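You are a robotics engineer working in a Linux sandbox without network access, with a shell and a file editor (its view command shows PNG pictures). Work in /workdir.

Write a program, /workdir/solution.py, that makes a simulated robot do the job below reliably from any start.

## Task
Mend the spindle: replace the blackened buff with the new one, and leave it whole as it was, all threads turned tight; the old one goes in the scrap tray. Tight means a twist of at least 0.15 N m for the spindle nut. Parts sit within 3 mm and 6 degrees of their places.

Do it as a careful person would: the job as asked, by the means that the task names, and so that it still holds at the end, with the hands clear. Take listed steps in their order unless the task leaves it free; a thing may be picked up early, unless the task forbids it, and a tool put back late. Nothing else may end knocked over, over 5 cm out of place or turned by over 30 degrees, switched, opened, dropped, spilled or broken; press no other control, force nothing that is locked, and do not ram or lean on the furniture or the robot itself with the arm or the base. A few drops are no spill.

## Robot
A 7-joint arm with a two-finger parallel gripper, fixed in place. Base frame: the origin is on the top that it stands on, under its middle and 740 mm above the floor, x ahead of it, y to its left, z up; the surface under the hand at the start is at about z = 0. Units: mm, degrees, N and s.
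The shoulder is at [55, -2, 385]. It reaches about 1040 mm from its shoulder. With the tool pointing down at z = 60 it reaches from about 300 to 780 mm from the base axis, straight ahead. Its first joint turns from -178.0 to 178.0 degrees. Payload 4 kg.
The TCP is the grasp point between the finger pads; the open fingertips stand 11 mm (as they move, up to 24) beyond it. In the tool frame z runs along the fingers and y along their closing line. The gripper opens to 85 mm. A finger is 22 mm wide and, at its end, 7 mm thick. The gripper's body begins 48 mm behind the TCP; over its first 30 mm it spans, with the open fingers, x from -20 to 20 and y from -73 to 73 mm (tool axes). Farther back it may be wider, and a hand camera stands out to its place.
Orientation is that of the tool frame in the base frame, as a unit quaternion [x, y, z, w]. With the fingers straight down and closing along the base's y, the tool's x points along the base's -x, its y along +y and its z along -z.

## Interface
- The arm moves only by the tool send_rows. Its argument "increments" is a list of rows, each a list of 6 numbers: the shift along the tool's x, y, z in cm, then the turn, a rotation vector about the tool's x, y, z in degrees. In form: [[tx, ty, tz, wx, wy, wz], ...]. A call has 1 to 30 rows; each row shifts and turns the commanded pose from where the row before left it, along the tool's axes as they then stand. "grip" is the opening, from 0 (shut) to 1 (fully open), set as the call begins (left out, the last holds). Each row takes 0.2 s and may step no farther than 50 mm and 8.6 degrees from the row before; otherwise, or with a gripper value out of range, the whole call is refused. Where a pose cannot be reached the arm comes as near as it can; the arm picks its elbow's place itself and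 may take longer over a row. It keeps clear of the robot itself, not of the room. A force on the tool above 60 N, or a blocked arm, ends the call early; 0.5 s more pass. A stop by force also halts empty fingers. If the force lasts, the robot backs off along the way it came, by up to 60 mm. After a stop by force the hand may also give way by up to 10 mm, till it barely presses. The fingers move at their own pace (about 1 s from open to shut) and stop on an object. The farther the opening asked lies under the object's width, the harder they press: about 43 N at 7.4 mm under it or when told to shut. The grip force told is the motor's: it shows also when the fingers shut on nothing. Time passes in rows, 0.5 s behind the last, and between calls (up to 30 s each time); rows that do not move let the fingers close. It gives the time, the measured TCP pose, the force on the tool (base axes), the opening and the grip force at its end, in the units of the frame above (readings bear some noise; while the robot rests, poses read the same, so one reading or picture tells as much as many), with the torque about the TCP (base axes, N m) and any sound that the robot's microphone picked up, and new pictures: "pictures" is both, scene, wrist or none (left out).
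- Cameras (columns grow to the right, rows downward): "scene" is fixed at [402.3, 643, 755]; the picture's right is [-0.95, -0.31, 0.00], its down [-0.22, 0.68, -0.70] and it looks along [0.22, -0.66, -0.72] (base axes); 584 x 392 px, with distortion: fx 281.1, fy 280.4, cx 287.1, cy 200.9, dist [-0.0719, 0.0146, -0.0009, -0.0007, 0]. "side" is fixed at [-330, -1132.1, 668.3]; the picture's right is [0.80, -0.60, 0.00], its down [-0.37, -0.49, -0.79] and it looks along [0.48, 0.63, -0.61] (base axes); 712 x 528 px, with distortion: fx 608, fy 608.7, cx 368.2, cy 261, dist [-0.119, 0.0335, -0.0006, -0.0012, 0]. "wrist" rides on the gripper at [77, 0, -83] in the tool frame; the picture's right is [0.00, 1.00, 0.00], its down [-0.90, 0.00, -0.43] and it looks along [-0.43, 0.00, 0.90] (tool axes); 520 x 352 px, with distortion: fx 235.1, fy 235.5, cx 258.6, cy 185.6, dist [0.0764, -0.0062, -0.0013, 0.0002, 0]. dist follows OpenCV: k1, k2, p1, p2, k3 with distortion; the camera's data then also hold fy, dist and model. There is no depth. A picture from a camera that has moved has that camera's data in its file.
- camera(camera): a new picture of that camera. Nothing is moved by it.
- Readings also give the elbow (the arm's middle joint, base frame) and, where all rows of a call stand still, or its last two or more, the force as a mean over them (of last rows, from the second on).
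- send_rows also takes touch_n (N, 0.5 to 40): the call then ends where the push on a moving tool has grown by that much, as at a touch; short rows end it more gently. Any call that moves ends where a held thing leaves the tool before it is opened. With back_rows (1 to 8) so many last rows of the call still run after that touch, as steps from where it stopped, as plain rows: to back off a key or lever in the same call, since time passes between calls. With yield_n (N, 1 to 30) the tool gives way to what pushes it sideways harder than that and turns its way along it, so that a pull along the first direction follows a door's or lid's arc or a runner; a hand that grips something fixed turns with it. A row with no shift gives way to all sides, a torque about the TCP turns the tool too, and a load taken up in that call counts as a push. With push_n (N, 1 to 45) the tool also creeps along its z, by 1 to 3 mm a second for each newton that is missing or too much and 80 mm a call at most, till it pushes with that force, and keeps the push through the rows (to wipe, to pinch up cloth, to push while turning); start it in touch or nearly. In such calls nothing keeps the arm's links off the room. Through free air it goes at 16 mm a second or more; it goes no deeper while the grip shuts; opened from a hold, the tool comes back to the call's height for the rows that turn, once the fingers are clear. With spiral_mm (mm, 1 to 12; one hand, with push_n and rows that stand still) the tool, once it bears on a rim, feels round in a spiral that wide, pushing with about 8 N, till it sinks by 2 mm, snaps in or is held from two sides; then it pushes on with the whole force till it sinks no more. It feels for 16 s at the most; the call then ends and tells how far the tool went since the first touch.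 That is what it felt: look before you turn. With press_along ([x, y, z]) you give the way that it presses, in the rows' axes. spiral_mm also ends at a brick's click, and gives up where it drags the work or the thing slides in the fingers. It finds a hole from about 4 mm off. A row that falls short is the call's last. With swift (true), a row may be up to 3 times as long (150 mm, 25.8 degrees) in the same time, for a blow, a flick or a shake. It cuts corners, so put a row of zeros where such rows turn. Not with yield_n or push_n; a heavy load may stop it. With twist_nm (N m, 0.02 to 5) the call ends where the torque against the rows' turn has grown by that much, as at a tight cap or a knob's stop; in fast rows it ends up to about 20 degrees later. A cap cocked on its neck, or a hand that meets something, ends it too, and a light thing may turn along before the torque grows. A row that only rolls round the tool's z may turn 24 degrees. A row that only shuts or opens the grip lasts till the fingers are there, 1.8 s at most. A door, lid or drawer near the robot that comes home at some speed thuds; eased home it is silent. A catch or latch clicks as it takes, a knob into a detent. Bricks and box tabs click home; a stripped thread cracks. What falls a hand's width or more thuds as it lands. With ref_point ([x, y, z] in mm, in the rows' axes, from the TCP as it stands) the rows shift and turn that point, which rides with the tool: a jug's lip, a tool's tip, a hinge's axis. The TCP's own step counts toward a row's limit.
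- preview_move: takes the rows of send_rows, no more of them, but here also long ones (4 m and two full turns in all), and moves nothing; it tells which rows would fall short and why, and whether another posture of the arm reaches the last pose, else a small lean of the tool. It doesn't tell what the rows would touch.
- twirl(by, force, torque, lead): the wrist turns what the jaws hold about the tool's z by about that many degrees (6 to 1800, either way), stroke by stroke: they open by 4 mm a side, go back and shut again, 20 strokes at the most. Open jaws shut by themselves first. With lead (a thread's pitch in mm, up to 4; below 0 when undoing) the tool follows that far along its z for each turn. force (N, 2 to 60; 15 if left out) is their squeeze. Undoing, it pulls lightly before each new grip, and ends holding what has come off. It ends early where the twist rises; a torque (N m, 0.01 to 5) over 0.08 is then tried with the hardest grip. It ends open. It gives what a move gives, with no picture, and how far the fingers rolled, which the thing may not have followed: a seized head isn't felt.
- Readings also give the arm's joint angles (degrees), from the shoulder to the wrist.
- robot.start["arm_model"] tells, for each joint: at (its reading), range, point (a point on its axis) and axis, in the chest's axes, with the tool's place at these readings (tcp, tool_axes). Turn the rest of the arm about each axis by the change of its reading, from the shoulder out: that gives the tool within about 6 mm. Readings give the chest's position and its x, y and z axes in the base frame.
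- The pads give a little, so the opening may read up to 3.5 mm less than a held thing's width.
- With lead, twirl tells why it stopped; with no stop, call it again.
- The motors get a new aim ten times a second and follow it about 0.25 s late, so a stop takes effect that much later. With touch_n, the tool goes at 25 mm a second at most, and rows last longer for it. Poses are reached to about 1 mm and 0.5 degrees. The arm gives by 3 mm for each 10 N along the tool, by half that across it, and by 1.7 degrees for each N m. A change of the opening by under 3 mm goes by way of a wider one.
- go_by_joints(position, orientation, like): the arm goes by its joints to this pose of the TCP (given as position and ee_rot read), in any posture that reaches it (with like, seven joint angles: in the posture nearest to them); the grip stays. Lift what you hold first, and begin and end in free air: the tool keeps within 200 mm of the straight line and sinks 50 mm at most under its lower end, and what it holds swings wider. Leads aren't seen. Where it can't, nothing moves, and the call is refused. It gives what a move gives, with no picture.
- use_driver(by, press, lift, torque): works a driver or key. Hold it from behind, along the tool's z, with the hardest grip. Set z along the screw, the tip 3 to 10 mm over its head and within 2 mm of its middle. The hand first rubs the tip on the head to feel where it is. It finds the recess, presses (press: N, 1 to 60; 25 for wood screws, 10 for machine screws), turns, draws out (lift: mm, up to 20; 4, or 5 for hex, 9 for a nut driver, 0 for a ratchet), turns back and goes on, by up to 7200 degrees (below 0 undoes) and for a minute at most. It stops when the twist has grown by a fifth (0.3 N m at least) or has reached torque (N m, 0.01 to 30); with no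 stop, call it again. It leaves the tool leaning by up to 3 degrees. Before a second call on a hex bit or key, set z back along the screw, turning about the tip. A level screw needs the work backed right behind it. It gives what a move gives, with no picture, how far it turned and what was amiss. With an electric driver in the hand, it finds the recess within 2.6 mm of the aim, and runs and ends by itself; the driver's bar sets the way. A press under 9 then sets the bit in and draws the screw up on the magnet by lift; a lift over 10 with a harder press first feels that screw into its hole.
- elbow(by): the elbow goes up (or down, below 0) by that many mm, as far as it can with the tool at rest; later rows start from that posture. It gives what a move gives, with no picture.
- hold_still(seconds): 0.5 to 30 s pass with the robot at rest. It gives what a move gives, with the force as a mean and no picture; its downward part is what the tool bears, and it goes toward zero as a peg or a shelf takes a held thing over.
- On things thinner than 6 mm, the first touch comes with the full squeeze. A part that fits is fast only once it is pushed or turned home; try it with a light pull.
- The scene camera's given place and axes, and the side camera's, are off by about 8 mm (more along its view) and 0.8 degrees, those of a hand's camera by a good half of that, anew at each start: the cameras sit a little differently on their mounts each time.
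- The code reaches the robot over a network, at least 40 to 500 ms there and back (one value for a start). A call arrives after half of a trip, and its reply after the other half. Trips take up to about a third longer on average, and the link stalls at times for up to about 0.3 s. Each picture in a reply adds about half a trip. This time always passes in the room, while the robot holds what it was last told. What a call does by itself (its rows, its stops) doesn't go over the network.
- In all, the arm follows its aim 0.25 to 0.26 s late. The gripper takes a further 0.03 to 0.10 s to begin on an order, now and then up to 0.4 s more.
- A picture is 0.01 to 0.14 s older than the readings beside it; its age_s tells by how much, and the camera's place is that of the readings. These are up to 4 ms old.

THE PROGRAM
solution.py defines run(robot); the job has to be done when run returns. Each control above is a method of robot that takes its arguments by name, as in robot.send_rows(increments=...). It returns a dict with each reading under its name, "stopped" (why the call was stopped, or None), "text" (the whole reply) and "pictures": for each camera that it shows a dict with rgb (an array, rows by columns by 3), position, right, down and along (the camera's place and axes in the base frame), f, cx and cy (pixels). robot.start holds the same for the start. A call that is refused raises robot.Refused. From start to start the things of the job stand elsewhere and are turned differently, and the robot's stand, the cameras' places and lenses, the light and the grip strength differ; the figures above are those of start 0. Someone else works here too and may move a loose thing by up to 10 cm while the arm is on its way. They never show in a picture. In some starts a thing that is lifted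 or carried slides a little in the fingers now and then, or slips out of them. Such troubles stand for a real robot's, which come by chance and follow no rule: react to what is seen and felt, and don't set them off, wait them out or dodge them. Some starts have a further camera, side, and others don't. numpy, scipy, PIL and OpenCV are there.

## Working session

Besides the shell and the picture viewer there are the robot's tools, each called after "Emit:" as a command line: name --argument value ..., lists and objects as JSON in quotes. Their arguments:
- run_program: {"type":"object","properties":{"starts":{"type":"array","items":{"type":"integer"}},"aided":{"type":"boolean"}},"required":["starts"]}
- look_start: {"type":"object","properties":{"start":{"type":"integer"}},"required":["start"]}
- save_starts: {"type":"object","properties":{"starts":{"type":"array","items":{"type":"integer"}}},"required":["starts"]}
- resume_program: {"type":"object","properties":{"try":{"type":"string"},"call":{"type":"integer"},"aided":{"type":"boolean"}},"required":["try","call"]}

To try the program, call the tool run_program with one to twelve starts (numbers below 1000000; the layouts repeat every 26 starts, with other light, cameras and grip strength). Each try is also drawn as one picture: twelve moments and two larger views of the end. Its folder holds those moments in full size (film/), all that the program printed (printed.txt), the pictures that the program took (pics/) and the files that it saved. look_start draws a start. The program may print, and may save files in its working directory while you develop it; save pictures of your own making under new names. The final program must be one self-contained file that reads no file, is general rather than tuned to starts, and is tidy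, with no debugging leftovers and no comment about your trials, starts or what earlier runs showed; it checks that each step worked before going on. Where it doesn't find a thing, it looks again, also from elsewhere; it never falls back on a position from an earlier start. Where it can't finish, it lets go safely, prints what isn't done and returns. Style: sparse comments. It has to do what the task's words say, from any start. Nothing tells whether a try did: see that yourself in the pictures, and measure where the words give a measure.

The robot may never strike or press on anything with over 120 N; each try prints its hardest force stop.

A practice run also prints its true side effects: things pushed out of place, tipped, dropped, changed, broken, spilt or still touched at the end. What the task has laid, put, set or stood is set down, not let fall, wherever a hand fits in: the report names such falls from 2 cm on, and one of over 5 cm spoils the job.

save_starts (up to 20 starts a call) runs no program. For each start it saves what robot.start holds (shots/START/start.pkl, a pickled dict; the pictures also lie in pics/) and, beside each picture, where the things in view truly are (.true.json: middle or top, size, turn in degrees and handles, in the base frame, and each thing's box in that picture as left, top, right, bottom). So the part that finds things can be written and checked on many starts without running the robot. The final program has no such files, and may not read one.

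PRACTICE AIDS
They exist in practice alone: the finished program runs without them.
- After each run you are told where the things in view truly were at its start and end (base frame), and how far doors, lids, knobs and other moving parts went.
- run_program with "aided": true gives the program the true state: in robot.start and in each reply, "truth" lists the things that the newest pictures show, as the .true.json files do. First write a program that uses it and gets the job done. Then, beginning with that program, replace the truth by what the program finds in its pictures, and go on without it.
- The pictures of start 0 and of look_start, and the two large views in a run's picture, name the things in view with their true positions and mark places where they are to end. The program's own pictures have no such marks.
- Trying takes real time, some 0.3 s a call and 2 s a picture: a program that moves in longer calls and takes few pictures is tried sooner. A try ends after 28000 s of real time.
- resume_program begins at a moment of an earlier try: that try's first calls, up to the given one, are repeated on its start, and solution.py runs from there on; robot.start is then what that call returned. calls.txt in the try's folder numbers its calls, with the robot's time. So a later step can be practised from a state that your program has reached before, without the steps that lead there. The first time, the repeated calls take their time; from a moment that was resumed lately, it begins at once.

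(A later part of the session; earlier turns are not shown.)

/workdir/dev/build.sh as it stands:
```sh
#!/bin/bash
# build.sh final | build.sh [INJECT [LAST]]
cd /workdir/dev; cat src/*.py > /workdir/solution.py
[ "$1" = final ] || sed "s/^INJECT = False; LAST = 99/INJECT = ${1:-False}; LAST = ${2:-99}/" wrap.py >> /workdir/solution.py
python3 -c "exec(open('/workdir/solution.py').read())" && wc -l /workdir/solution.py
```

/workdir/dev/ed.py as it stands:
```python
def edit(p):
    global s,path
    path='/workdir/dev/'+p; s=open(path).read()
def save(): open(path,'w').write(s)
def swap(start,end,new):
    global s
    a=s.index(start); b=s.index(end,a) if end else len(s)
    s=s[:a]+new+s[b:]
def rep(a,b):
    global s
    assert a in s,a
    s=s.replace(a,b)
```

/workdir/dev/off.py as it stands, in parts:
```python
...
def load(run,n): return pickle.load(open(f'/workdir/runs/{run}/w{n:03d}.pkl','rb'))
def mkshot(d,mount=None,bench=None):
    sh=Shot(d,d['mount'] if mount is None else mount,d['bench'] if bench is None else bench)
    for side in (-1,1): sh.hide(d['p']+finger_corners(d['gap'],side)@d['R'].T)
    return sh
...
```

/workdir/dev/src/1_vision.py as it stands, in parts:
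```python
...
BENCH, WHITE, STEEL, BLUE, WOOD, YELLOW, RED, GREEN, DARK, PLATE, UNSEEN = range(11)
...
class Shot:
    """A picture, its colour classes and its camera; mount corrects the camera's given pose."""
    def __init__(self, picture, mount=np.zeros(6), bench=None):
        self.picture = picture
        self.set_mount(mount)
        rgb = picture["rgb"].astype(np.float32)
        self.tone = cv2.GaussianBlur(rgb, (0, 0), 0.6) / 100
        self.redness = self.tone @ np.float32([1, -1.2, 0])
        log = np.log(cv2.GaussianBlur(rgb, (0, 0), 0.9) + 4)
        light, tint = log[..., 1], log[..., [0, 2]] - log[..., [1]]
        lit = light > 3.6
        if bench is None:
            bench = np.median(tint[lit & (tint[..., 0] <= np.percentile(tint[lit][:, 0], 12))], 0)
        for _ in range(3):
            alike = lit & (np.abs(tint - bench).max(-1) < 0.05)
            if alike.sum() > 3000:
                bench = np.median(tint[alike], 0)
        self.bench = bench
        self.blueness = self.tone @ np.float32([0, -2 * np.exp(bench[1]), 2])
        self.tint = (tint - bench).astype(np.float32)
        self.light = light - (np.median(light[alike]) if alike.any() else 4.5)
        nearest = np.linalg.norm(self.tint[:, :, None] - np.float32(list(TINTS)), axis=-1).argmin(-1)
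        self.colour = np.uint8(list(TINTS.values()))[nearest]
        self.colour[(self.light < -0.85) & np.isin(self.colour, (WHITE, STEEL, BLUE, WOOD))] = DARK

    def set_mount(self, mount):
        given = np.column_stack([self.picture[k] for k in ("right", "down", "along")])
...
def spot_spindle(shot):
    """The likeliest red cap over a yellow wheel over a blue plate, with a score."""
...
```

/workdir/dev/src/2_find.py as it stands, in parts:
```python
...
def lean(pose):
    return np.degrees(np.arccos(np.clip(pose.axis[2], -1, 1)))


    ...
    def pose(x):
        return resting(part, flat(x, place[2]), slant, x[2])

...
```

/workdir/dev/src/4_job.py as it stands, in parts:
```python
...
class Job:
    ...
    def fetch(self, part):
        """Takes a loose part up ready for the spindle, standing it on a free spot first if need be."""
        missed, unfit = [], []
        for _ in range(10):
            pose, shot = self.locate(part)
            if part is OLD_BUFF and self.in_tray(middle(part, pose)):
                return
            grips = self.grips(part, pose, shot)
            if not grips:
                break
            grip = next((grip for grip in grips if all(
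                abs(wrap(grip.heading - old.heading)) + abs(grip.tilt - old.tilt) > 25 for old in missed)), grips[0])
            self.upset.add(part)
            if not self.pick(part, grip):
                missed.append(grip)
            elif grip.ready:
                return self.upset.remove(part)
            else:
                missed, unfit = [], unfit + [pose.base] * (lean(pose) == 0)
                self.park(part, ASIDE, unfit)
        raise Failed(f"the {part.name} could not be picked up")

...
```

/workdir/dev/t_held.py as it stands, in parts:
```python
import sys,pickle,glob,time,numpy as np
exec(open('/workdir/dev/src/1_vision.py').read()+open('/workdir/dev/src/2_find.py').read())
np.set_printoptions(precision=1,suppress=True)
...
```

```bash
cd /workdir && cat > /tmp/ex.py <<'E'
exec(open('/workdir/dev/off.py').read())
import os
for s in sorted(os.listdir('/workdir/shots'),key=int):
    if int(s)<200: continue
    st=pickle.load(open(f'/workdir/shots/{s}/start.pkl','rb'))
    p=st['pictures']['wrist']
    sh=Shot(p); rgb=p['rgb']
    b=rgb[sh.colour==BENCH]
    g=rgb[...,1].astype(np.float32)
    hp=g-cv2.medianBlur(rgb[...,1],5)
    print(s,int(s)%26,np.median(b,0).astype(int),f"sat {(rgb.min(-1)>245).mean():.3f} noise {hp[sh.colour==BENCH].std():.1f} f {p['f']:.0f}",sh.bench,list(st['pictures']))
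E
python3 /tmp/ex.py
```

```text
200 18 [ 93 106 100] sat 0.000 noise 1.5 f 235 [-0.13 -0.06] ['scene', 'wrist', 'side']
201 19 [132 141 123] sat 0.000 noise 1.5 f 235 [-0.06 -0.13] ['scene', 'wrist', 'side']
202 20 [130 138 123] sat 0.004 noise 2.3 f 235 [-0.06 -0.11] ['scene', 'wrist', 'side']
203 21 [82 91 83] sat 0.000 noise 1.5 f 235 [-0.1  -0.09] ['scene', 'wrist', 'side']
204 22 [84 96 89] sat 0.000 noise 1.3 f 235 [-0.13 -0.08] ['scene', 'wrist', 'side']
205 23 [120 125 112] sat 0.001 noise 1.4 f 235 [-0.04 -0.11] ['scene', 'wrist', 'side']
206 24 [ 92 104  98] sat 0.021 noise 2.0 f 235 [-0.12 -0.06] ['scene', 'wrist', 'side']
207 25 [ 94 108 105] sat 0.000 noise 1.4 f 235 [-0.13 -0.03] ['scene', 'wrist', 'side']
208 0 [125 138 123] sat 0.023 noise 1.7 f 235 [-0.1  -0.11] ['scene', 'wrist', 'side']
209 1 [117 132 123] sat 0.000 noise 1.5 f 235 [-0.11 -0.07] ['scene', 'wrist', 'side']
210 2 [67 76 71] sat 0.000 noise 1.8 f 235 [-0.13 -0.07] ['scene', 'wrist', 'side']
211 3 [78 88 82] sat 0.000 noise 1.2 f 235 [-0.11 -0.07] ['scene', 'wrist', 'side']
212 4 [69 86 87] sat 0.000 noise 1.2 f 235 [-0.21  0.02] ['scene', 'wrist', 'side']
213 5 [ 97 113 108] sat 0.000 noise 1.2 f 235 [-0.15 -0.05] ['scene', 'wrist', 'side']
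214 6 [89 97 89] sat 0.000 noise 1.3 f 235 [-0.08 -0.09] ['scene', 'wrist', 'side']
215 7 [112 121 108] sat 0.049 noise 1.4 f 235 [-0.08 -0.11] ['scene', 'wrist', 'side']
216 8 [63 73 74] sat 0.000 noise 1.3 f 235 [-0.13  0.01] ['scene', 'wrist', 'side']
217 9 [85 88 78] sat 0.000 noise 1.2 f 235 [-0.04 -0.11] ['scene', 'wrist', 'side']
218 10 [113 132 129] sat 0.082 noise 1.4 f 235 [-0.15 -0.02] ['scene', 'wrist', 'side']
219 11 [ 97 114 110] sat 0.000 noise 1.2 f 235 [-0.16 -0.03] ['scene', 'wrist', 'side']
220 12 [86 95 87] sat 0.000 noise 1.6 f 235 [-0.1  -0.09] ['scene', 'wrist', 'side']
221 13 [100 109  96] sat 0.000 noise 1.5 f 235 [-0.08 -0.12] ['scene', 'wrist', 'side']
222 14 [112 130 127] sat 0.030 noise 1.9 f 235 [-0.14 -0.02] ['scene', 'wrist', 'side']
223 15 [ 89 100  93] sat 0.000 noise 1.2 f 235 [-0.11 -0.07] ['scene', 'wrist', 'side']
224 16 [81 91 85] sat 0.000 noise 2.2 f 235 [-0.11 -0.07] ['scene', 'wrist', 'side']
225 17 [61 70 67] sat 0.000 noise 1.4 f 235 [-0.13 -0.05] ['scene', 'wrist', 'side']
226 18 [ 93 111 117] sat 0.002 noise 2.7 f 235 [-0.17  0.05] ['scene', 'wrist', 'side']
227 19 [83 88 81] sat 0.000 noise 1.2 f 235 [-0.05 -0.08] ['scene', 'wrist', 'side']
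228 20 [69 78 72] sat 0.000 noise 1.5 f 235 [-0.11 -0.07] ['scene', 'wrist', 'side']
229 21 [100 112 100] sat 0.002 noise 2.0 f 235 [-0.1  -0.11] ['scene', 'wrist', 'side']
230 22 [110 124 115] sat 0.009 noise 2.4 f 235 [-0.11 -0.07] ['scene', 'wrist', 'side']
231 23 [ 87 102  96] sat 0.000 noise 1.4 f 235 [-0.16 -0.06] ['scene', 'wrist', 'side']
232 24 [78 90 80] sat 0.000 noise 1.5 f 235 [-0.13 -0.1 ] ['scene', 'wrist', 'side']
233 25 [113 127 118] sat 0.029 noise 1.9 f 235 [-0.1  -0.07] ['scene', 'wrist', 'side']
234 0 [71 78 69] sat 0.000 noise 1.3 f 235 [-0.08 -0.12] ['scene', 'wrist', 'side']
235 1 [77 87 81] sat 0.000 noise 1.5 f 235 [-0.12 -0.07] ['scene', 'wrist', 'side']
236 2 [118 131 122] sat 0.001 noise 1.2 f 235 [-0.1  -0.06] ['scene', 'wrist', 'side']
237 3 [60 73 71] sat 0.000 noise 1.3 f 235 [-0.19 -0.03] ['scene', 'wrist', 'side']
238 4 [100 115 113] sat 0.000 noise 1.8 f 235 [-0.14 -0.01] ['scene', 'wrist', 'side']
239 5 [71 86 86] sat 0.000 noise 1.3 f 235 [-0.18 -0.  ] ['scene', 'wrist', 'side']
240 6 [ 99 114 107] sat 0.001 noise 1.6 f 235 [-0.14 -0.06] ['scene', 'wrist', 'side']
241 7 [116 130 121] sat 0.000 noise 1.5 f 235 [-0.11 -0.07] ['scene', 'wrist', 'side']
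242 8 [ 88 107 108] sat 0.001 noise 1.3 f 235 [-0.18  0.02] ['scene', 'wrist', 'side']
243 9 [143 162 149] sat 0.045 noise 1.8 f 235 [-0.12 -0.08] ['scene', 'wrist', 'side']
244 10 [130 141 130] sat 0.000 noise 1.2 f 235 [-0.07 -0.08] ['scene', 'wrist', 'side']
245 11 [72 80 77] sat 0.000 noise 1.4 f 235 [-0.11 -0.04] ['scene', 'wrist', 'side']
246 12 [66 80 80] sat 0.000 noise 1.4 f 235 [-0.18  0.  ] ['scene', 'wrist', 'side']
247 13 [82 92 86] sat 0.000 noise 1.0 f 235 [-0.11 -0.07] ['scene', 'wrist', 'side']
248 14 [ 88 100  92] sat 0.000 noise 1.5 f 235 [-0.11 -0.07] ['scene', 'wrist', 'side']
249 15 [105 121 115] sat 0.000 noise 1.7 f 235 [-0.14 -0.05] ['scene', 'wrist', 'side']
250 16 [104 113 102] sat 0.000 noise 2.1 f 235 [-0.07 -0.09] ['scene', 'wrist', 'side']
251 17 [100 123 128] sat 0.005 noise 2.2 f 235 [-0.19  0.04] ['scene', 'wrist', 'side']
252 18 [105 119 113] sat 0.000 noise 1.9 f 235 [-0.12 -0.05] ['scene', 'wrist', 'side']
253 19 [109 131 128] sat 0.000 noise 1.1 f 235 [-0.18 -0.02] ['scene', 'wrist', 'side']
254 20 [68 78 72] sat 0.000 noise 1.2 f 235 [-0.14 -0.07] ['scene', 'wrist', 'side']
255 21 [75 86 80] sat 0.000 noise 1.4 f 235 [-0.13 -0.07] ['scene', 'wrist', 'side']
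256 22 [75 85 79] sat 0.000 noise 1.3 f 235 [-0.11 -0.06] ['scene', 'wrist', 'side']
257 23 [79 91 86] sat 0.000 noise 1.0 f 235 [-0.13 -0.06] ['scene', 'wrist', 'side']
258 24 [83 98 96] sat 0.000 noise 1.3 f 235 [-0.16 -0.03] ['scene', 'wrist', 'side']
259 25 [103 119 114] sat 0.001 noise 1.7 f 235 [-0.14 -0.04] ['scene', 'wrist', 'side']
```

```bash
cd /workdir && cat > /tmp/p.py <<'E'
exec(open('/workdir/dev/ed.py').read())
edit('src/4_job.py')
rep("""                missed, unfit = [], unfit + [pose.base] * (lean(pose) == 0)
""","""                missed, unfit = [], unfit + ([pose.base] if lean(pose) == 0 else [])
""")
save()
edit('src/1_vision.py')
rep("""WOOD))] = DARK
""","""WOOD))] = DARK
        self.colour[(self.tone.min(-1) > 2.3) & (self.colour == STEEL)] = WHITE
""")
save()
E
python3 /tmp/p.py; grep -n "\] \* (" dev/src/*.py; grep -n ",) \* (" dev/src/*.py; dev/build.sh False 1
```

```text
dev/src/1_vision.py:119:        u = c["f"] * (x * gain + 2 * p1 * x * y + p2 * (r2 + 2 * x * x)) + c["cx"]
dev/src/3_arm.py:126:        rows = [self.STILL] * (gap is not None) + [[0, 0, -lift / 10, 0, 0, 0]]
dev/src/4_job.py:292:            seen_as = min([pose] + [turned_over(part, pose)] * (part not in ONE_WAY),
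dev/src/2_find.py:135:    rings = part.profile + ((bore, 0),) + ((bore, part.height),) * (part is not CAP)
1442 /workdir/solution.py
```

Emit:
run_program --starts '[243,208,218,222,233,215,201,226,225,237,216,212]' --aided true

```text
start 243: the program ran to its end; ended at 21 s after 7 calls; force stops 0; side effects: none; picture: runs/021_start243/film.png
truly, at the start (base frame, mm): spindle stand middle [138.0, -609.0, 77.0], turned -140.0 degrees; green abrasive wheel middle [138.0, -609.0, 46.0], turned -140.0 degrees; buff middle [172.0, -427.0, 17.0], turned -71.0 degrees; stitched cotton wheel middle [138.0, -609.0, 105.0], turned -140.0 degrees; clamp flange middle [138.0, -609.0, 120.0], turned -140.0 degrees; spindle nut middle [138.0, -609.0, 134.0], turned -140.0 degrees; tip cap middle [138.0, -609.0, 153.0], turned -140.0 degrees; blackened buff middle [138.0, -609.0, 74.0], turned -140.0 degrees; worn tray top [72.0, -826.0, 4.0], turned -95.0 degrees
truly, at the end (base frame, mm): spindle stand middle [138.0, -609.0, 77.0], turned -140.0 degrees; green abrasive wheel middle [138.0, -609.0, 46.0], turned -140.0 degrees; buff middle [172.0, -427.0, 17.0], turned -71.0 degrees; stitched cotton wheel middle [138.0, -609.0, 105.0], turned -140.0 degrees; clamp flange middle [138.0, -609.0, 120.0], turned -140.0 degrees; spindle nut middle [138.0, -609.0, 134.0], turned -140.0 degrees; tip cap middle [138.0, -609.0, 153.0], turned -140.0 degrees; blackened buff middle [138.0, -609.0, 74.0], turned -140.0 degrees; worn tray top [72.0, -826.0, 4.0], turned -95.0 degrees; spindle leaflet middle [353.0, -555.0, 133.0], turned -92.0 degrees; scrap tray middle [72.0, -826.0, 15.0], turned -95.0 degrees; spares board middle [65.0, -364.0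, 9.0], turned -90.0 degrees
The spindle is mended and the blackened buff is in the scrap tray.

start 208: the program ran to its end; ended at 20 s after 7 calls; force stops 0; side effects: none; picture: runs/021_start208/film.png
truly, at the start (base frame, mm): spindle stand middle [130.0, -566.0, 77.0], turned -116.0 degrees; green abrasive wheel middle [130.0, -566.0, 46.0], turned -116.0 degrees; buff middle [104.0, -414.0, 15.0], turned 135.0 degrees; stitched cotton wheel middle [130.0, -566.0, 105.0], turned -116.0 degrees; clamp flange middle [130.0, -566.0, 120.0], turned -116.0 degrees; spindle nut middle [130.0, -566.0, 134.0], turned -116.0 degrees; tip cap middle [130.0, -566.0, 153.0], turned -116.0 degrees; blackened buff middle [130.0, -566.0, 74.0], turned -116.0 degrees; worn tray top [43.0, -777.0, 4.0], turned -102.0 degrees; spares board middle [79.0, -294.0, 9.0], turned -72.0 degrees
truly, at the end (base frame, mm): spindle stand middle [130.0, -566.0, 77.0], turned -116.0 degrees; green abrasive wheel middle [130.0, -566.0, 46.0], turned -116.0 degrees; buff middle [104.0, -414.0, 15.0], turned 135.0 degrees; stitched cotton wheel middle [130.0, -566.0, 105.0], turned -116.0 degrees; clamp flange middle [130.0, -566.0, 120.0], turned -116.0 degrees; spindle nut middle [130.0, -566.0, 134.0], turned -116.0 degrees; tip cap middle [130.0, -566.0, 153.0], turned -116.0 degrees; blackened buff middle [130.0, -566.0, 74.0], turned -116.0 degrees; worn tray top [43.0, -777.0, 4.0], turned -102.0 degrees; spindle leaflet middle [367.0, -573.0, 133.0], turned -91.0 degrees; scrap tray middle [43.0, -777.0, 15.0], turned -102.0 degrees; spares board middle [79.0, -294.0, 9.0], turned -72.0 degrees
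The spindle is mended and the blackened buff is in the scrap tray.

start 218: the program ran to its end; ended at 20 s after 7 calls; force stops 0; side effects: none; picture: runs/021_start218/film.png
truly, at the start (base frame, mm): spindle stand middle [390.0, 531.0, 77.0], turned 59.0 degrees; green abrasive wheel middle [390.0, 531.0, 46.0], turned 59.0 degrees; buff middle [307.0, 327.0, 17.0], turned -173.0 degrees; stitched cotton wheel middle [390.0, 531.0, 105.0], turned 59.0 degrees; clamp flange middle [390.0, 531.0, 120.0], turned 59.0 degrees; spindle nut middle [390.0, 531.0, 134.0], turned 59.0 degrees; tip cap middle [390.0, 531.0, 153.0], turned 59.0 degrees; blackened buff middle [390.0, 531.0, 74.0], turned 59.0 degrees; worn tray top [545.0, 656.0, 4.0], turned 20.0 degrees; spares board middle [224.0, 259.0, 9.0], turned 56.0 degrees; spindle leaflet middle [182.0, 676.0, 133.0], turned 43.0 degrees
truly, at the end (base frame, mm): spindle stand middle [390.0, 531.0, 77.0], turned 59.0 degrees; green abrasive wheel middle [390.0, 531.0, 46.0], turned 59.0 degrees; buff middle [307.0, 327.0, 17.0], turned -173.0 degrees; stitched cotton wheel middle [390.0, 531.0, 105.0], turned 59.0 degrees; clamp flange middle [390.0, 531.0, 120.0], turned 59.0 degrees; spindle nut middle [390.0, 531.0, 134.0], turned 59.0 degrees; tip cap middle [390.0, 531.0, 153.0], turned 59.0 degrees; blackened buff middle [390.0, 531.0, 74.0], turned 59.0 degrees; worn tray top [545.0, 656.0, 4.0], turned 20.0 degrees; spindle leaflet middle [182.0, 676.0, 133.0], turned 43.0 degrees; scrap tray middle [545.0, 656.0, 15.0], turned 20.0 degrees; spares board middle [224.0, 259.0, 9.0], turned 56.0 degrees
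The spindle is mended and the blackened buff is in the scrap tray.

start 222: the program ran to its end; ended at 21 s after 7 calls; force stops 0; side effects: none; picture: runs/021_start222/film.png
truly, at the start (base frame, mm): spindle stand middle [3.0, -660.0, 77.0], turned -83.0 degrees; green abrasive wheel middle [3.0, -660.0, 46.0], turned -83.0 degrees; buff middle [86.0, -538.0, 8.0], turned 70.0 degrees; stitched cotton wheel middle [3.0, -660.0, 105.0], turned -83.0 degrees; clamp flange middle [3.0, -660.0, 120.0], turned -83.0 degrees; spindle nut middle [3.0, -660.0, 134.0], turned -83.0 degrees; tip cap middle [3.0, -660.0, 153.0], turned -83.0 degrees; blackened buff middle [3.0, -660.0, 74.0], turned -83.0 degrees; worn tray top [81.0, -831.0, 4.0], turned -115.0 degrees; spares board middle [20.0, -333.0, 9.0], turned -87.0 degrees
truly, at the end (base frame, mm): spindle stand middle [3.0, -660.0, 77.0], turned -83.0 degrees; green abrasive wheel middle [3.0, -660.0, 46.0], turned -83.0 degrees; buff middle [86.0, -538.0, 8.0], turned 70.0 degrees; stitched cotton wheel middle [3.0, -660.0, 105.0], turned -83.0 degrees; clamp flange middle [3.0, -660.0, 120.0], turned -83.0 degrees; spindle nut middle [3.0, -660.0, 134.0], turned -83.0 degrees; tip cap middle [3.0, -660.0, 153.0], turned -83.0 degrees; blackened buff middle [3.0, -660.0, 74.0], turned -83.0 degrees; worn tray top [81.0, -831.0, 4.0], turned -115.0 degrees; scrap tray middle [81.0, -831.0, 15.0], turned -115.0 degrees; spindle leaflet middle [300.0, -492.0, 133.0], turned -77.0 degrees; spares board middle [20.0, -333.0, 9.0], turned -87.0 degrees
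The spindle is mended and the blackened buff is in the scrap tray.

start 233: the program ran to its end; ended at 22 s after 7 calls; force stops 0; side effects: none; picture: runs/021_start233/film.png
truly, at the start (base frame, mm): spindle stand middle [161.0, -547.0, 77.0], turned -83.0 degrees; green abrasive wheel middle [161.0, -547.0, 46.0], turned -83.0 degrees; buff middle [204.0, -425.0, 8.0], turned 42.0 degrees; stitched cotton wheel middle [161.0, -547.0, 105.0], turned -83.0 degrees; clamp flange middle [161.0, -547.0, 120.0], turned -83.0 degrees; spindle nut middle [161.0, -547.0, 134.0], turned -83.0 degrees; tip cap middle [161.0, -547.0, 153.0], turned -83.0 degrees; blackened buff middle [161.0, -547.0, 74.0], turned -83.0 degrees; worn tray top [96.0, -808.0, 4.0], turned -91.0 degrees; spares board middle [40.0, -324.0, 9.0], turned -87.0 degrees
truly, at the end (base frame, mm): spindle stand middle [161.0, -547.0, 77.0], turned -83.0 degrees; green abrasive wheel middle [161.0, -547.0, 46.0], turned -83.0 degrees; buff middle [204.0, -425.0, 8.0], turned 42.0 degrees; stitched cotton wheel middle [161.0, -547.0, 105.0], turned -83.0 degrees; clamp flange middle [161.0, -547.0, 120.0], turned -83.0 degrees; spindle nut middle [161.0, -547.0, 134.0], turned -83.0 degrees; tip cap middle [161.0, -547.0, 153.0], turned -83.0 degrees; blackened buff middle [161.0, -547.0, 74.0], turned -83.0 degrees; worn tray top [96.0, -808.0, 4.0], turned -91.0 degrees; spindle leaflet middle [411.0, -561.0, 133.0], turned -79.0 degrees; spares board middle [40.0, -324.0, 9.0], turned -87.0 degrees; scrap tray middle [96.0, -808.0, 15.0], turned -91.0 degrees
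The spindle is mended and the blackened buff is in the scrap tray.

start 215: the program ran to its end; ended at 22 s after 7 calls; force stops 0; side effects: none; picture: runs/021_start215/film.png
truly, at the start (base frame, mm): spindle stand middle [410.0, 491.0, 77.0], turned 17.0 degrees; green abrasive wheel middle [410.0, 491.0, 46.0], turned 17.0 degrees; buff middle [245.0, 270.0, 17.0], turned 22.0 degrees; stitched cotton wheel middle [410.0, 491.0, 105.0], turned 17.0 degrees; clamp flange middle [410.0, 491.0, 120.0], turned 17.0 degrees; spindle nut middle [410.0, 491.0, 134.0], turned 17.0 degrees; tip cap middle [410.0, 491.0, 153.0], turned 17.0 degrees; blackened buff middle [410.0, 491.0, 74.0], turned 17.0 degrees; worn tray top [587.0, 596.0, 4.0], turned 31.0 degrees; spindle leaflet middle [179.0, 678.0, 133.0], turned 58.0 degrees
truly, at the end (base frame, mm): spindle stand middle [410.0, 491.0, 77.0], turned 17.0 degrees; green abrasive wheel middle [410.0, 491.0, 46.0], turned 17.0 degrees; buff middle [245.0, 270.0, 17.0], turned 22.0 degrees; stitched cotton wheel middle [410.0, 491.0, 105.0], turned 17.0 degrees; clamp flange middle [410.0, 491.0, 120.0], turned 17.0 degrees; spindle nut middle [410.0, 491.0, 134.0], turned 17.0 degrees; tip cap middle [410.0, 491.0, 153.0], turned 17.0 degrees; blackened buff middle [410.0, 491.0, 74.0], turned 17.0 degrees; worn tray top [587.0, 596.0, 4.0], turned 31.0 degrees; scrap tray middle [587.0, 596.0, 15.0], turned 31.0 degrees; spindle leaflet middle [179.0, 678.0, 133.0], turned 58.0 degrees; spares board middle [267.0, 212.0, 9.0], turned 45.0 degrees
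The spindle is mended and the blackened buff is in the scrap tray.

start 201: the program ran to its end; ended at 48 s after 14 calls; force stops 0; side effects: none; picture: runs/021_start201/film.png
truly, at the start (base frame, mm): spindle stand middle [449.0, 461.0, 77.0], turned 89.0 degrees; green abrasive wheel middle [449.0, 461.0, 46.0], turned 89.0 degrees; buff middle [216.0, 365.0, 17.0], turned 57.0 degrees; stitched cotton wheel middle [449.0, 461.0, 105.0], turned 89.0 degrees; clamp flange middle [449.0, 461.0, 120.0], turned 89.0 degrees; spindle nut middle [449.0, 461.0, 134.0], turned 89.0 degrees; tip cap middle [449.0, 461.0, 153.0], turned 89.0 degrees; blackened buff middle [449.0, 461.0, 74.0], turned 89.0 degrees; worn tray top [573.0, 692.0, 4.0], turned 41.0 degrees
truly, at the end (base frame, mm): spindle stand middle [449.0, 461.0, 77.0], turned 89.0 degrees; green abrasive wheel middle [449.0, 461.0, 46.0], turned 89.0 degrees; buff middle [216.0, 365.0, 17.0], turned 57.0 degrees; stitched cotton wheel middle [449.0, 461.0, 105.0], turned 89.0 degrees; clamp flange middle [449.0, 461.0, 120.0], turned 89.0 degrees; spindle nut middle [449.0, 461.0, 134.0], turned 89.0 degrees; tip cap middle [449.0, 461.0, 153.0], turned 89.0 degrees; blackened buff middle [449.0, 461.0, 74.0], turned 89.0 degrees; worn tray top [573.0, 692.0, 4.0], turned 41.0 degrees; scrap tray middle [573.0, 692.0, 15.0], turned 41.0 degrees; spindle leaflet middle [169.0, 671.0, 133.0], turned 39.0 degrees; spares board middle [204.0, 309.0, 9.0], turned 39.0 degrees
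The spindle is mended and the blackened buff is in the scrap tray.

start 226: the program ran to its end; ended at 20 s after 7 calls; force stops 0; side effects: none; picture: runs/021_start226/film.png
truly, at the start (base frame, mm): spindle stand middle [390.0, 498.0, 77.0], turned 46.0 degrees; green abrasive wheel middle [390.0, 498.0, 46.0], turned 46.0 degrees; buff middle [217.0, 363.0, 17.0], turned -74.0 degrees; stitched cotton wheel middle [390.0, 498.0, 105.0], turned 46.0 degrees; clamp flange middle [390.0, 498.0, 120.0], turned 46.0 degrees; spindle nut middle [390.0, 498.0, 134.0], turned 46.0 degrees; tip cap middle [390.0, 498.0, 153.0], turned 46.0 degrees; blackened buff middle [390.0, 498.0, 74.0], turned 46.0 degrees; worn tray top [541.0, 704.0, 4.0], turned 47.0 degrees; spindle leaflet middle [154.0, 700.0, 133.0], turned 35.0 degrees; spares board middle [203.0, 318.0, 9.0], turned 34.0 degrees
truly, at the end (base frame, mm): spindle stand middle [390.0, 498.0, 77.0], turned 46.0 degrees; green abrasive wheel middle [390.0, 498.0, 46.0], turned 46.0 degrees; buff middle [217.0, 363.0, 17.0], turned -74.0 degrees; stitched cotton wheel middle [390.0, 498.0, 105.0], turned 46.0 degrees; clamp flange middle [390.0, 498.0, 120.0], turned 46.0 degrees; spindle nut middle [390.0, 498.0, 134.0], turned 46.0 degrees; tip cap middle [390.0, 498.0, 153.0], turned 46.0 degrees; blackened buff middle [390.0, 498.0, 74.0], turned 46.0 degrees; worn tray top [541.0, 704.0, 4.0], turned 47.0 degrees; spindle leaflet middle [154.0, 700.0, 133.0], turned 35.0 degrees; scrap tray middle [541.0, 704.0, 15.0], turned 47.0 degrees; spares board middle [203.0, 318.0, 9.0], turned 34.0 degrees
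The spindle is mended and the blackened buff is in the scrap tray.

start 225: the program ran to its end; ended at 19 s after 7 calls; force stops 0; side effects: none; picture: runs/021_start225/film.png
truly, at the start (base frame, mm): spindle stand middle [-13.0, -628.0, 77.0], turned -82.0 degrees; green abrasive wheel middle [-13.0, -628.0, 46.0], turned -82.0 degrees; buff middle [-21.0, -497.0, 8.0], turned -10.0 degrees; stitched cotton wheel middle [-13.0, -628.0, 105.0], turned -82.0 degrees; clamp flange middle [-13.0, -628.0, 120.0], turned -82.0 degrees; spindle nut middle [-13.0, -628.0, 134.0], turned -82.0 degrees; tip cap middle [-13.0, -628.0, 153.0], turned -82.0 degrees; blackened buff middle [-13.0, -628.0, 74.0], turned -82.0 degrees; worn tray top [52.0, -824.0, 4.0], turned -79.0 degrees; spindle leaflet middle [295.0, -579.0, 133.0], turned -90.0 degrees
truly, at the end (base frame, mm): spindle stand middle [-13.0, -628.0, 77.0], turned -82.0 degrees; green abrasive wheel middle [-13.0, -628.0, 46.0], turned -82.0 degrees; buff middle [-21.0, -497.0, 8.0], turned -10.0 degrees; stitched cotton wheel middle [-13.0, -628.0, 105.0], turned -82.0 degrees; clamp flange middle [-13.0, -628.0, 120.0], turned -82.0 degrees; spindle nut middle [-13.0, -628.0, 134.0], turned -82.0 degrees; tip cap middle [-13.0, -628.0, 153.0], turned -82.0 degrees; blackened buff middle [-13.0, -628.0, 74.0], turned -82.0 degrees; worn tray top [52.0, -824.0, 4.0], turned -79.0 degrees; scrap tray middle [52.0, -824.0, 15.0], turned -79.0 degrees; spindle leaflet middle [295.0, -579.0, 133.0], turned -90.0 degrees; spares board middle [30.0, -319.0, 9.0], turned -107.0 degrees
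The spindle is mended and the blackened buff is in the scrap tray.

start 237: the program ran to its end; ended at 21 s after 7 calls; force stops 0; side effects: none; picture: runs/021_start237/film.png
truly, at the start (base frame, mm): spindle stand middle [74.0, -569.0, 77.0], turned -59.0 degrees; green abrasive wheel middle [74.0, -569.0, 46.0], turned -59.0 degrees; buff middle [197.0, -434.0, 8.0], turned -41.0 degrees; stitched cotton wheel middle [74.0, -569.0, 105.0], turned -59.0 degrees; clamp flange middle [74.0, -569.0, 120.0], turned -59.0 degrees; spindle nut middle [74.0, -569.0, 134.0], turned -59.0 degrees; tip cap middle [74.0, -569.0, 153.0], turned -59.0 degrees; blackened buff middle [74.0, -569.0, 74.0], turned -59.0 degrees; worn tray top [23.0, -768.0, 4.0], turned -73.0 degrees; spindle leaflet middle [407.0, -546.0, 133.0], turned -73.0 degrees
truly, at the end (base frame, mm): spindle stand middle [74.0, -569.0, 77.0], turned -59.0 degrees; green abrasive wheel middle [74.0, -569.0, 46.0], turned -59.0 degrees; buff middle [197.0, -434.0, 8.0], turned -41.0 degrees; stitched cotton wheel middle [74.0, -569.0, 105.0], turned -59.0 degrees; clamp flange middle [74.0, -569.0, 120.0], turned -59.0 degrees; spindle nut middle [74.0, -569.0, 134.0], turned -59.0 degrees; tip cap middle [74.0, -569.0, 153.0], turned -59.0 degrees; blackened buff middle [74.0, -569.0, 74.0], turned -59.0 degrees; worn tray top [23.0, -768.0, 4.0], turned -73.0 degrees; scrap tray middle [23.0, -768.0, 15.0], turned -73.0 degrees; spindle leaflet middle [407.0, -546.0, 133.0], turned -73.0 degrees; spares board middle [33.0, -286.0, 9.0], turned -97.0 degrees
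The spindle is mended and the blackened buff is in the scrap tray.

start 216: the program ran to its end; ended at 19 s after 7 calls; force stops 0; side effects: none; picture: runs/021_start216/film.png
truly, at the start (base frame, mm): spindle stand middle [67.0, -581.0, 77.0], turned -103.0 degrees; green abrasive wheel middle [67.0, -581.0, 46.0], turned -103.0 degrees; buff middle [214.0, -591.0, 8.0], turned 92.0 degrees; stitched cotton wheel middle [67.0, -581.0, 105.0], turned -103.0 degrees; clamp flange middle [67.0, -581.0, 120.0], turned -103.0 degrees; spindle nut middle [67.0, -581.0, 134.0], turned -103.0 degrees; tip cap middle [67.0, -581.0, 153.0], turned -103.0 degrees; blackened buff middle [67.0, -581.0, 74.0], turned -103.0 degrees; worn tray top [120.0, -762.0, 4.0], turned -73.0 degrees; spindle leaflet middle [386.0, -566.0, 133.0], turned -82.0 degrees
truly, at the end (base frame, mm): spindle stand middle [67.0, -581.0, 77.0], turned -103.0 degrees; green abrasive wheel middle [67.0, -581.0, 46.0], turned -103.0 degrees; buff middle [214.0, -591.0, 8.0], turned 92.0 degrees; stitched cotton wheel middle [67.0, -581.0, 105.0], turned -103.0 degrees; clamp flange middle [67.0, -581.0, 120.0], turned -103.0 degrees; spindle nut middle [67.0, -581.0, 134.0], turned -103.0 degrees; tip cap middle [67.0, -581.0, 153.0], turned -103.0 degrees; blackened buff middle [67.0, -581.0, 74.0], turned -103.0 degrees; worn tray top [120.0, -762.0, 4.0], turned -73.0 degrees; scrap tray middle [120.0, -762.0, 15.0], turned -73.0 degrees; spindle leaflet middle [386.0, -566.0, 133.0], turned -82.0 degrees; spares board middle [101.0, -288.0, 9.0], turned -80.0 degrees
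The spindle is mended and the blackened buff is in the scrap tray.

start 212: the program ran to its end; ended at 22 s after 7 calls; force stops 0; side effects: none; picture: runs/021_start212/film.png
truly, at the start (base frame, mm): spindle stand middle [105.0, -666.0, 77.0], turned -88.0 degrees; green abrasive wheel middle [105.0, -666.0, 46.0], turned -88.0 degrees; buff middle [214.0, -423.0, 8.0], turned 91.0 degrees; stitched cotton wheel middle [105.0, -666.0, 105.0], turned -88.0 degrees; clamp flange middle [105.0, -666.0, 120.0], turned -88.0 degrees; spindle nut middle [105.0, -666.0, 134.0], turned -88.0 degrees; tip cap middle [105.0, -666.0, 153.0], turned -88.0 degrees; blackened buff middle [105.0, -666.0, 74.0], turned -88.0 degrees; worn tray top [93.0, -830.0, 4.0], turned -94.0 degrees; spindle leaflet middle [391.0, -586.0, 133.0], turned -92.0 degrees; polishing cloth middle [286.0, -4.0, 17.0], its own corners [[221.0, 56.0, 12.0], [199.0, -17.0, 10.0], [349.0, -23.0, 1.0], [337.0, 93.0, 1.0]], 25% lying open
truly, at the end (base frame, mm): spindle stand middle [105.0, -666.0, 77.0], turned -88.0 degrees; green abrasive wheel middle [105.0, -666.0, 46.0], turned -88.0 degrees; buff middle [214.0, -423.0, 8.0], turned 91.0 degrees; stitched cotton wheel middle [105.0, -666.0, 105.0], turned -88.0 degrees; clamp flange middle [105.0, -666.0, 120.0], turned -88.0 degrees; spindle nut middle [105.0, -666.0, 134.0], turned -88.0 degrees; tip cap middle [105.0, -666.0, 153.0], turned -88.0 degrees; blackened buff middle [105.0, -666.0, 74.0], turned -88.0 degrees; worn tray top [93.0, -830.0, 4.0], turned -94.0 degrees; scrap tray middle [93.0, -830.0, 15.0], turned -94.0 degrees; spindle leaflet middle [391.0, -586.0, 133.0], turned -92.0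 degrees
The spindle is mended and the blackened buff is in the scrap tray.
```

```bash
cd /workdir && cat > dev/cls.py <<'E'
exec(open('/workdir/dev/off.py').read())
PAL=np.uint8([(60,90,70),(255,255,255),(0,255,255),(0,0,255),(160,100,40),(255,255,0),(255,0,0),(0,255,0),(40,0,40),(120,120,255),(255,0,255)])
rows=[]
for a in sys.argv[1:]:
    r,ks=a.split(':')
    fs=sorted(glob.glob(f'/workdir/runs/{r}/w*.pkl'))
    row=[]
    for k in ks.split(','):
        d=pickle.load(open(fs[int(k)],'rb')); sh=mkshot(d)
        row+= [d['rgb'],PAL[sh.colour]]
    rows.append(np.hstack(row))
im=np.vstack(rows)
cv2.imwrite('/tmp/a.png',im[...,::-1])
E
python3 dev/cls.py 021_start243:0,3 021_start201:0,3 021_start218:1,2 021_start222:0,2
```

```text
(no output)
```

View /tmp/a.png

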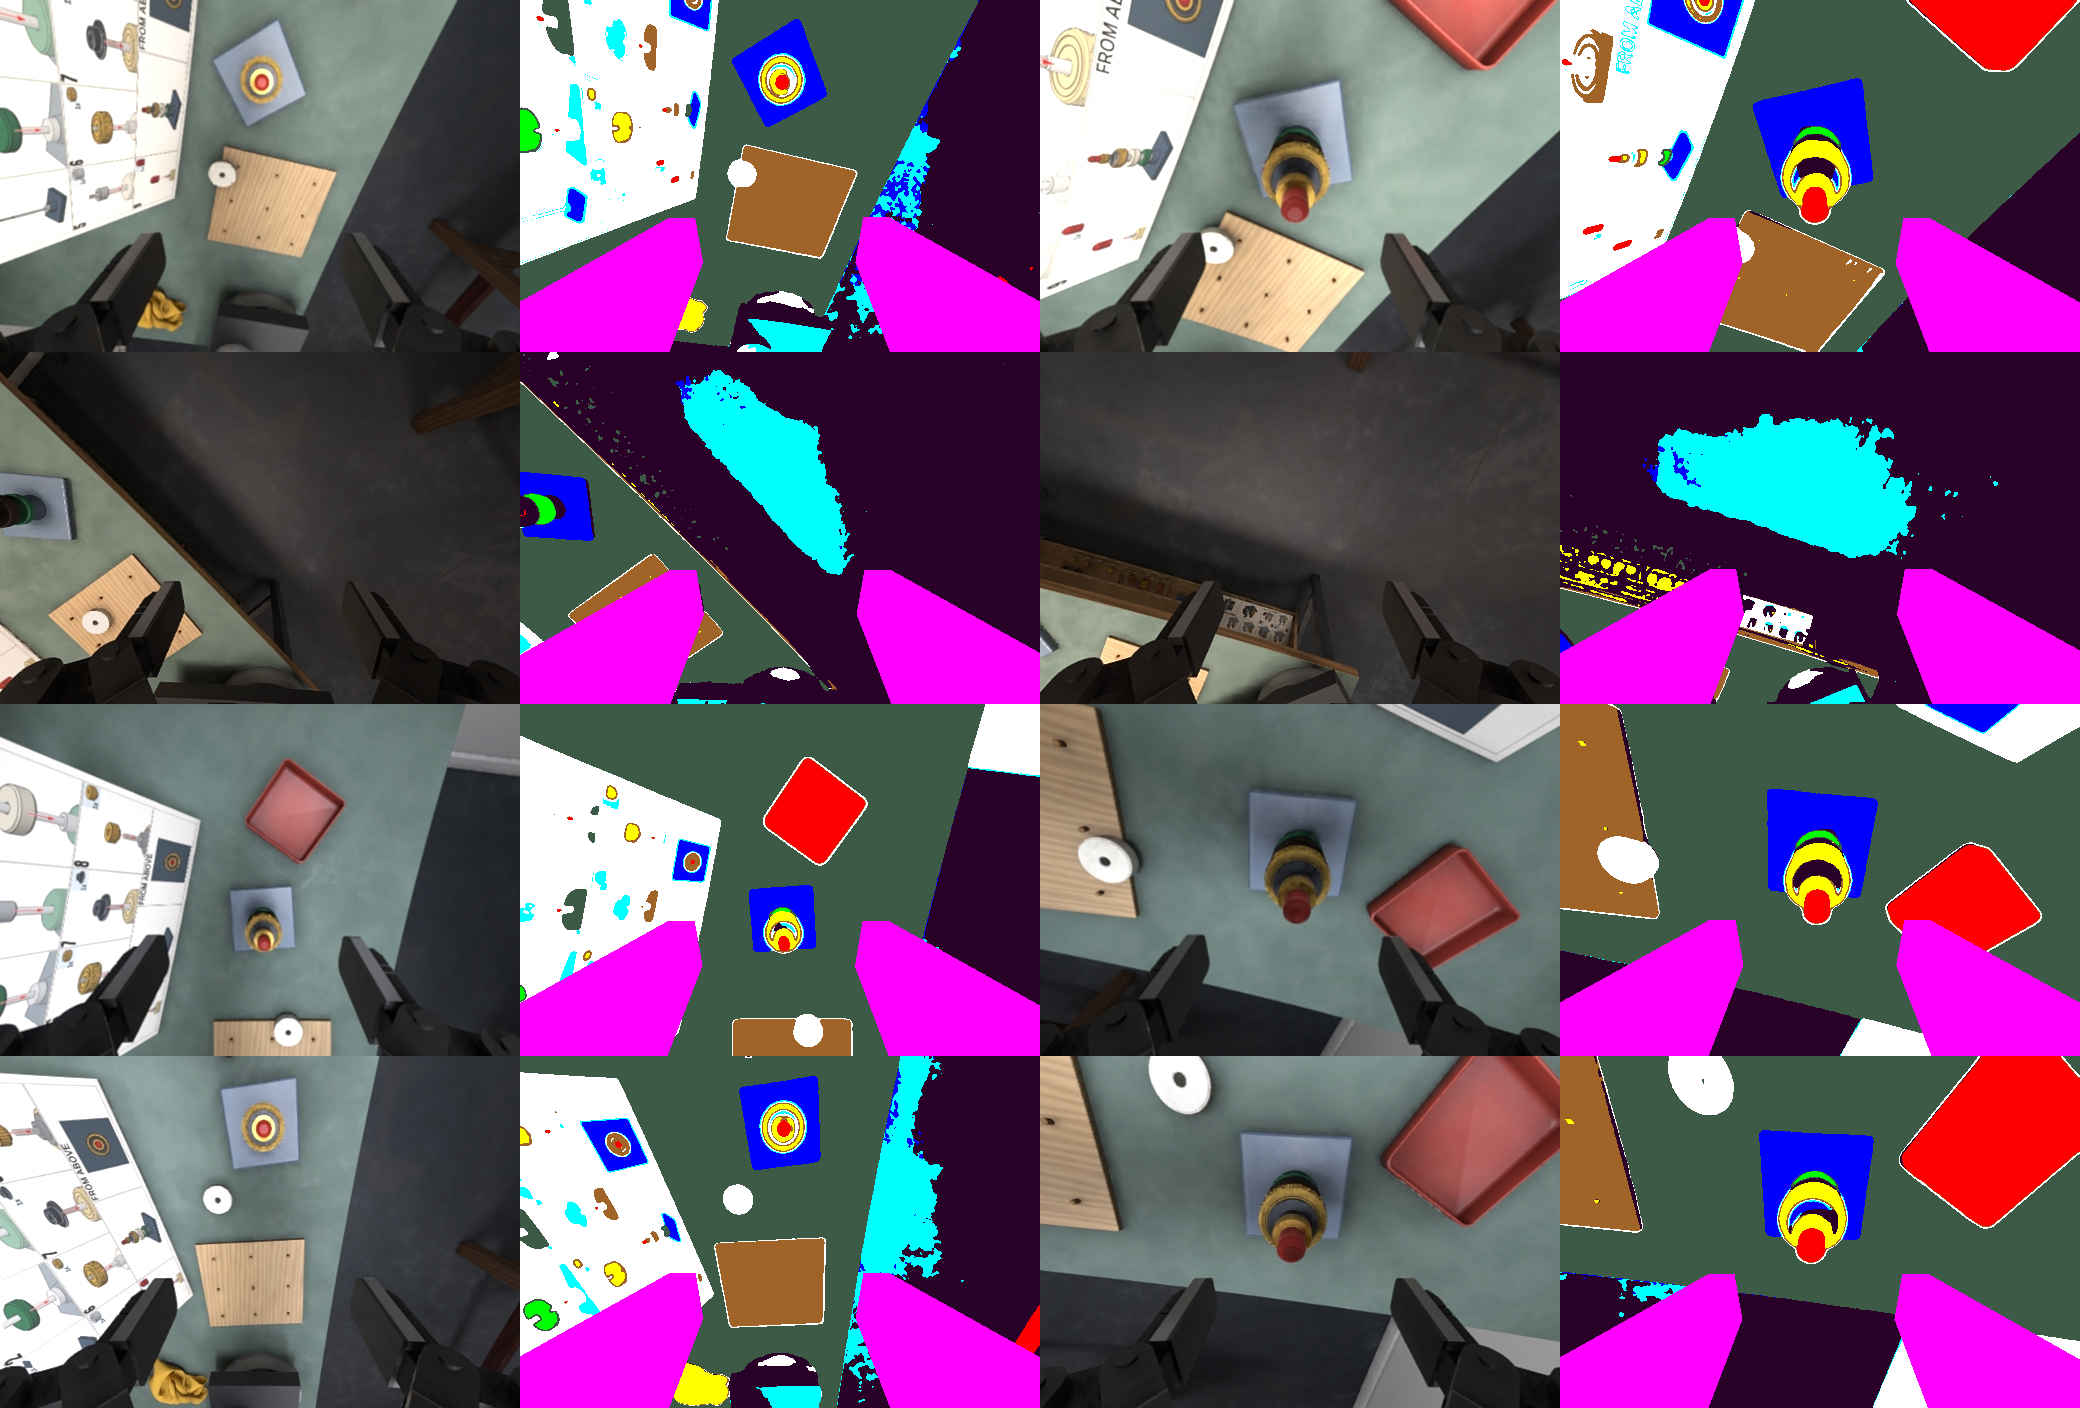

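```bash
cd /workdir && for r in runs/021_*; do echo $r; grep -E "#|TRUE buff|TRUE spindle stand" $r/log.txt | grep -v "spot_spindle" | cut -c1-200; done; grep spot_sp runs/021_start201/log.txt; python3 - <<'E'
exec(open('/workdir/dev/off.py').read())
import os
for s in sorted(os.listdir('/workdir/shots'),key=int):
    st=pickle.load(open(f'/workdir/shots/{s}/start.pkl','rb'))
    sc=[spot_spindle(Shot(p))[0] for p in st['pictures'].values()]
    if max(sc)<0.5: print(s,np.round(sc,2))
E
```

```text
runs/021_start201
      TRUE spindle stand [449.0, 461.0, 77.0] 0
      TRUE buff [216.0, 365.0, 17.0] 0
    # calibrate () -> ([449.29 461.5    0.  ] -0.57 [  0.36  -2.08 -10.47  -0.04  -0.9    0.14] 0.91)
    # find_tray () -> ([572.04 691.39   0.  ] 40.91)
    # find_upright (new buff) -> ([214.54 365.4    9.  ] [0. 0. 1.])
runs/021_start208
      TRUE spindle stand [130.0, -566.0, 77.0] 0
      TRUE buff [104.0, -414.0, 15.0] 18
    # calibrate () -> ([ 130.68 -566.18    0.  ] 64.24 [ 4.03 -1.57 -0.43 -0.32  0.08  0.1 ] 0.94)
    # find_tray () -> ([  43.45 -776.63    0.  ] 78.15)
    # find_upright (new buff) -> ([ 103.9  -413.61    0.  ] [0. 0. 1.])
runs/021_start212
      TRUE spindle stand [105.0, -666.0, 77.0] 0
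      TRUE buff [214.0, -423.0, 8.0] 0
    # calibrate () -> ([ 104.58 -665.45    0.  ] 1.73 [-2.78  2.68  1.2   0.06 -0.12 -0.02] 0.97)
    # find_tray () -> ([  92.14 -830.96    0.  ] 86.46)
    # find_upright (new buff) -> ([ 214.38 -422.41    0.  ] [0. 0. 1.])
runs/021_start215
      TRUE spindle stand [410.0, 491.0, 77.0] 0
      TRUE buff [245.0, 270.0, 17.0] 0
    # calibrate () -> ([409.89 490.17   0.  ] 17.12 [-9.57  0.3  14.62 -0.43  0.07 -0.2 ] 0.93)
    # find_tray () -> ([586.   595.65   0.  ] 31.48)
    # find_upright (new buff) -> ([244.14 268.95   9.  ] [0. 0. 1.])
runs/021_start216
      TRUE spindle stand [67.0, -581.0, 77.0] 0
      TRUE buff [214.0, -591.0, 8.0] 0
    # calibrate () -> ([  66.62 -581.28    0.  ] 76.55 [ 4.3  -1.16  0.5   0.1   0.41  0.13] 0.99)
    # find_tray () -> ([ 119.41 -761.7     0.  ] 17.26)
    # find_upright (new buff) -> ([ 214.09 -591.42    0.  ] [0. 0. 1.])
runs/021_start218
      TRUE spindle stand [390.0, 531.0, 77.0] 0
      TRUE buff [307.0, 327.0, 17.0] 0
    # calibrate () -> ([390.44 530.38   0.  ] 59.03 [ 2.47 -1.14 -0.47  0.   -0.08 -0.44] 0.96)
    # find_tray () -> ([544.8 657.    0. ] 19.70)
    # find_upright (new buff) -> ([307.27 326.76   9.  ] [0. 0. 1.])
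runs/021_start222
      TRUE spindle stand [3.0, -660.0, 77.0] 0
      TRUE buff [86.0, -538.0, 8.0] 0
    # calibrate () -> ([   2.89 -660.33    0.  ] 7.36 [-2.17  2.74  2.72 -0.56 -0.02 -0.01] 0.98)
    # find_tray () -> ([  80.55 -831.5     0.  ] 65.27)
    # find_upright (new buff) -> ([  86.12 -538.37    0.  ] [0. 0. 1.])
runs/021_start225
      TRUE spindle stand [-13.0, -628.0, 77.0] 0
      TRUE buff [-21.0, -497.0, 8.0] 0
    # calibrate () -> ([ -13.58 -628.28    0.  ] 8.34 [ 2.1  -2.59 -3.65 -0.59  0.46 -0.25] 0.96)
    # find_tray () -> ([  51.95 -825.03    0.  ] 11.79)
    # find_upright (new buff) -> ([ -21.68 -497.23    0.  ] [0. 0. 1.])
runs/021_start226
      TRUE spindle stand [390.0, 498.0, 77.0] 0
      TRUE buff [217.0, 363.0, 17.0] 0
    # calibrate () -> ([389.89 498.09   0.  ] 45.63 [-3.3  -1.33 -7.75 -0.5   0.56 -0.18] 0.98)
    # find_tray () -> ([539.83 702.86   0.  ] 46.58)
    # find_upright (new buff) -> ([215.75 362.76   9.  ] [0. 0. 1.])
runs/021_start233
      TRUE spindle stand [161.0, -547.0, 77.0] 0
      TRUE buff [204.0, -425.0, 8.0] 0
    # calibrate () -> ([ 161.46 -547.48    0.  ] 7.24 [ -1.55   0.13 -10.49  -0.18  -0.67   0.15] 0.98)
    # find_tray () -> ([  96.82 -806.39    0.  ] 88.66)
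    # find_upright (new buff) -> ([ 204.85 -425.06    0.  ] [0. 0. 1.])
runs/021_start237
      TRUE spindle stand [74.0, -569.0, 77.0] 0
      TRUE buff [197.0, -434.0, 8.0] 0
    # calibrate () -> ([  74.4  -569.43    0.  ] 31.55 [-0.19 -3.95  2.25 -0.52  0.06 -0.1 ] 0.95)
    # find_tray () -> ([  23.06 -768.86    0.  ] 17.07)
    # find_upright (new buff) -> ([ 198.18 -434.36    0.  ] [0. 0. 1.])
runs/021_start243
      TRUE spindle stand [138.0, -609.0, 77.0] 0
      TRUE buff [172.0, -427.0, 17.0] 0
    # calibrate () -> ([ 137.79 -609.57    0.  ] 40.13 [ 2.6  -1.3   2.83 -0.14  0.01 -0.28] 0.97)
    # find_tray () -> ([  71.68 -825.27    0.  ] 84.86)
    # find_upright (new buff) -> ([ 172.94 -426.36    9.  ] [0. 0. 1.])
    # spot_spindle () -> (0.00 None)
    # spot_spindle () -> (0.00 None)
    # spot_spindle () -> (0.00 None)
    # spot_spindle () -> (0.00 None)
    # spot_spindle () -> (0.00 None)
    # spot_spindle () -> (0.00 None)
    # spot_spindle () -> (0.00 None)
    # spot_spindle () -> (0.00 None)
    # spot_spindle () -> (0.00 None)
    # spot_spindle () -> (0.62 [447.37 452.07   0.  ])
    # spot_spindle () -> (1.00 [448.46 455.57   0.  ])
    # spot_spindle () -> (0.81 [451.41 456.76   0.  ])
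    # spot_spindle () -> (0.62 [451.13 460.01   0.  ])
4 [0. 0. 0.]
201 [0. 0. 0.]
```

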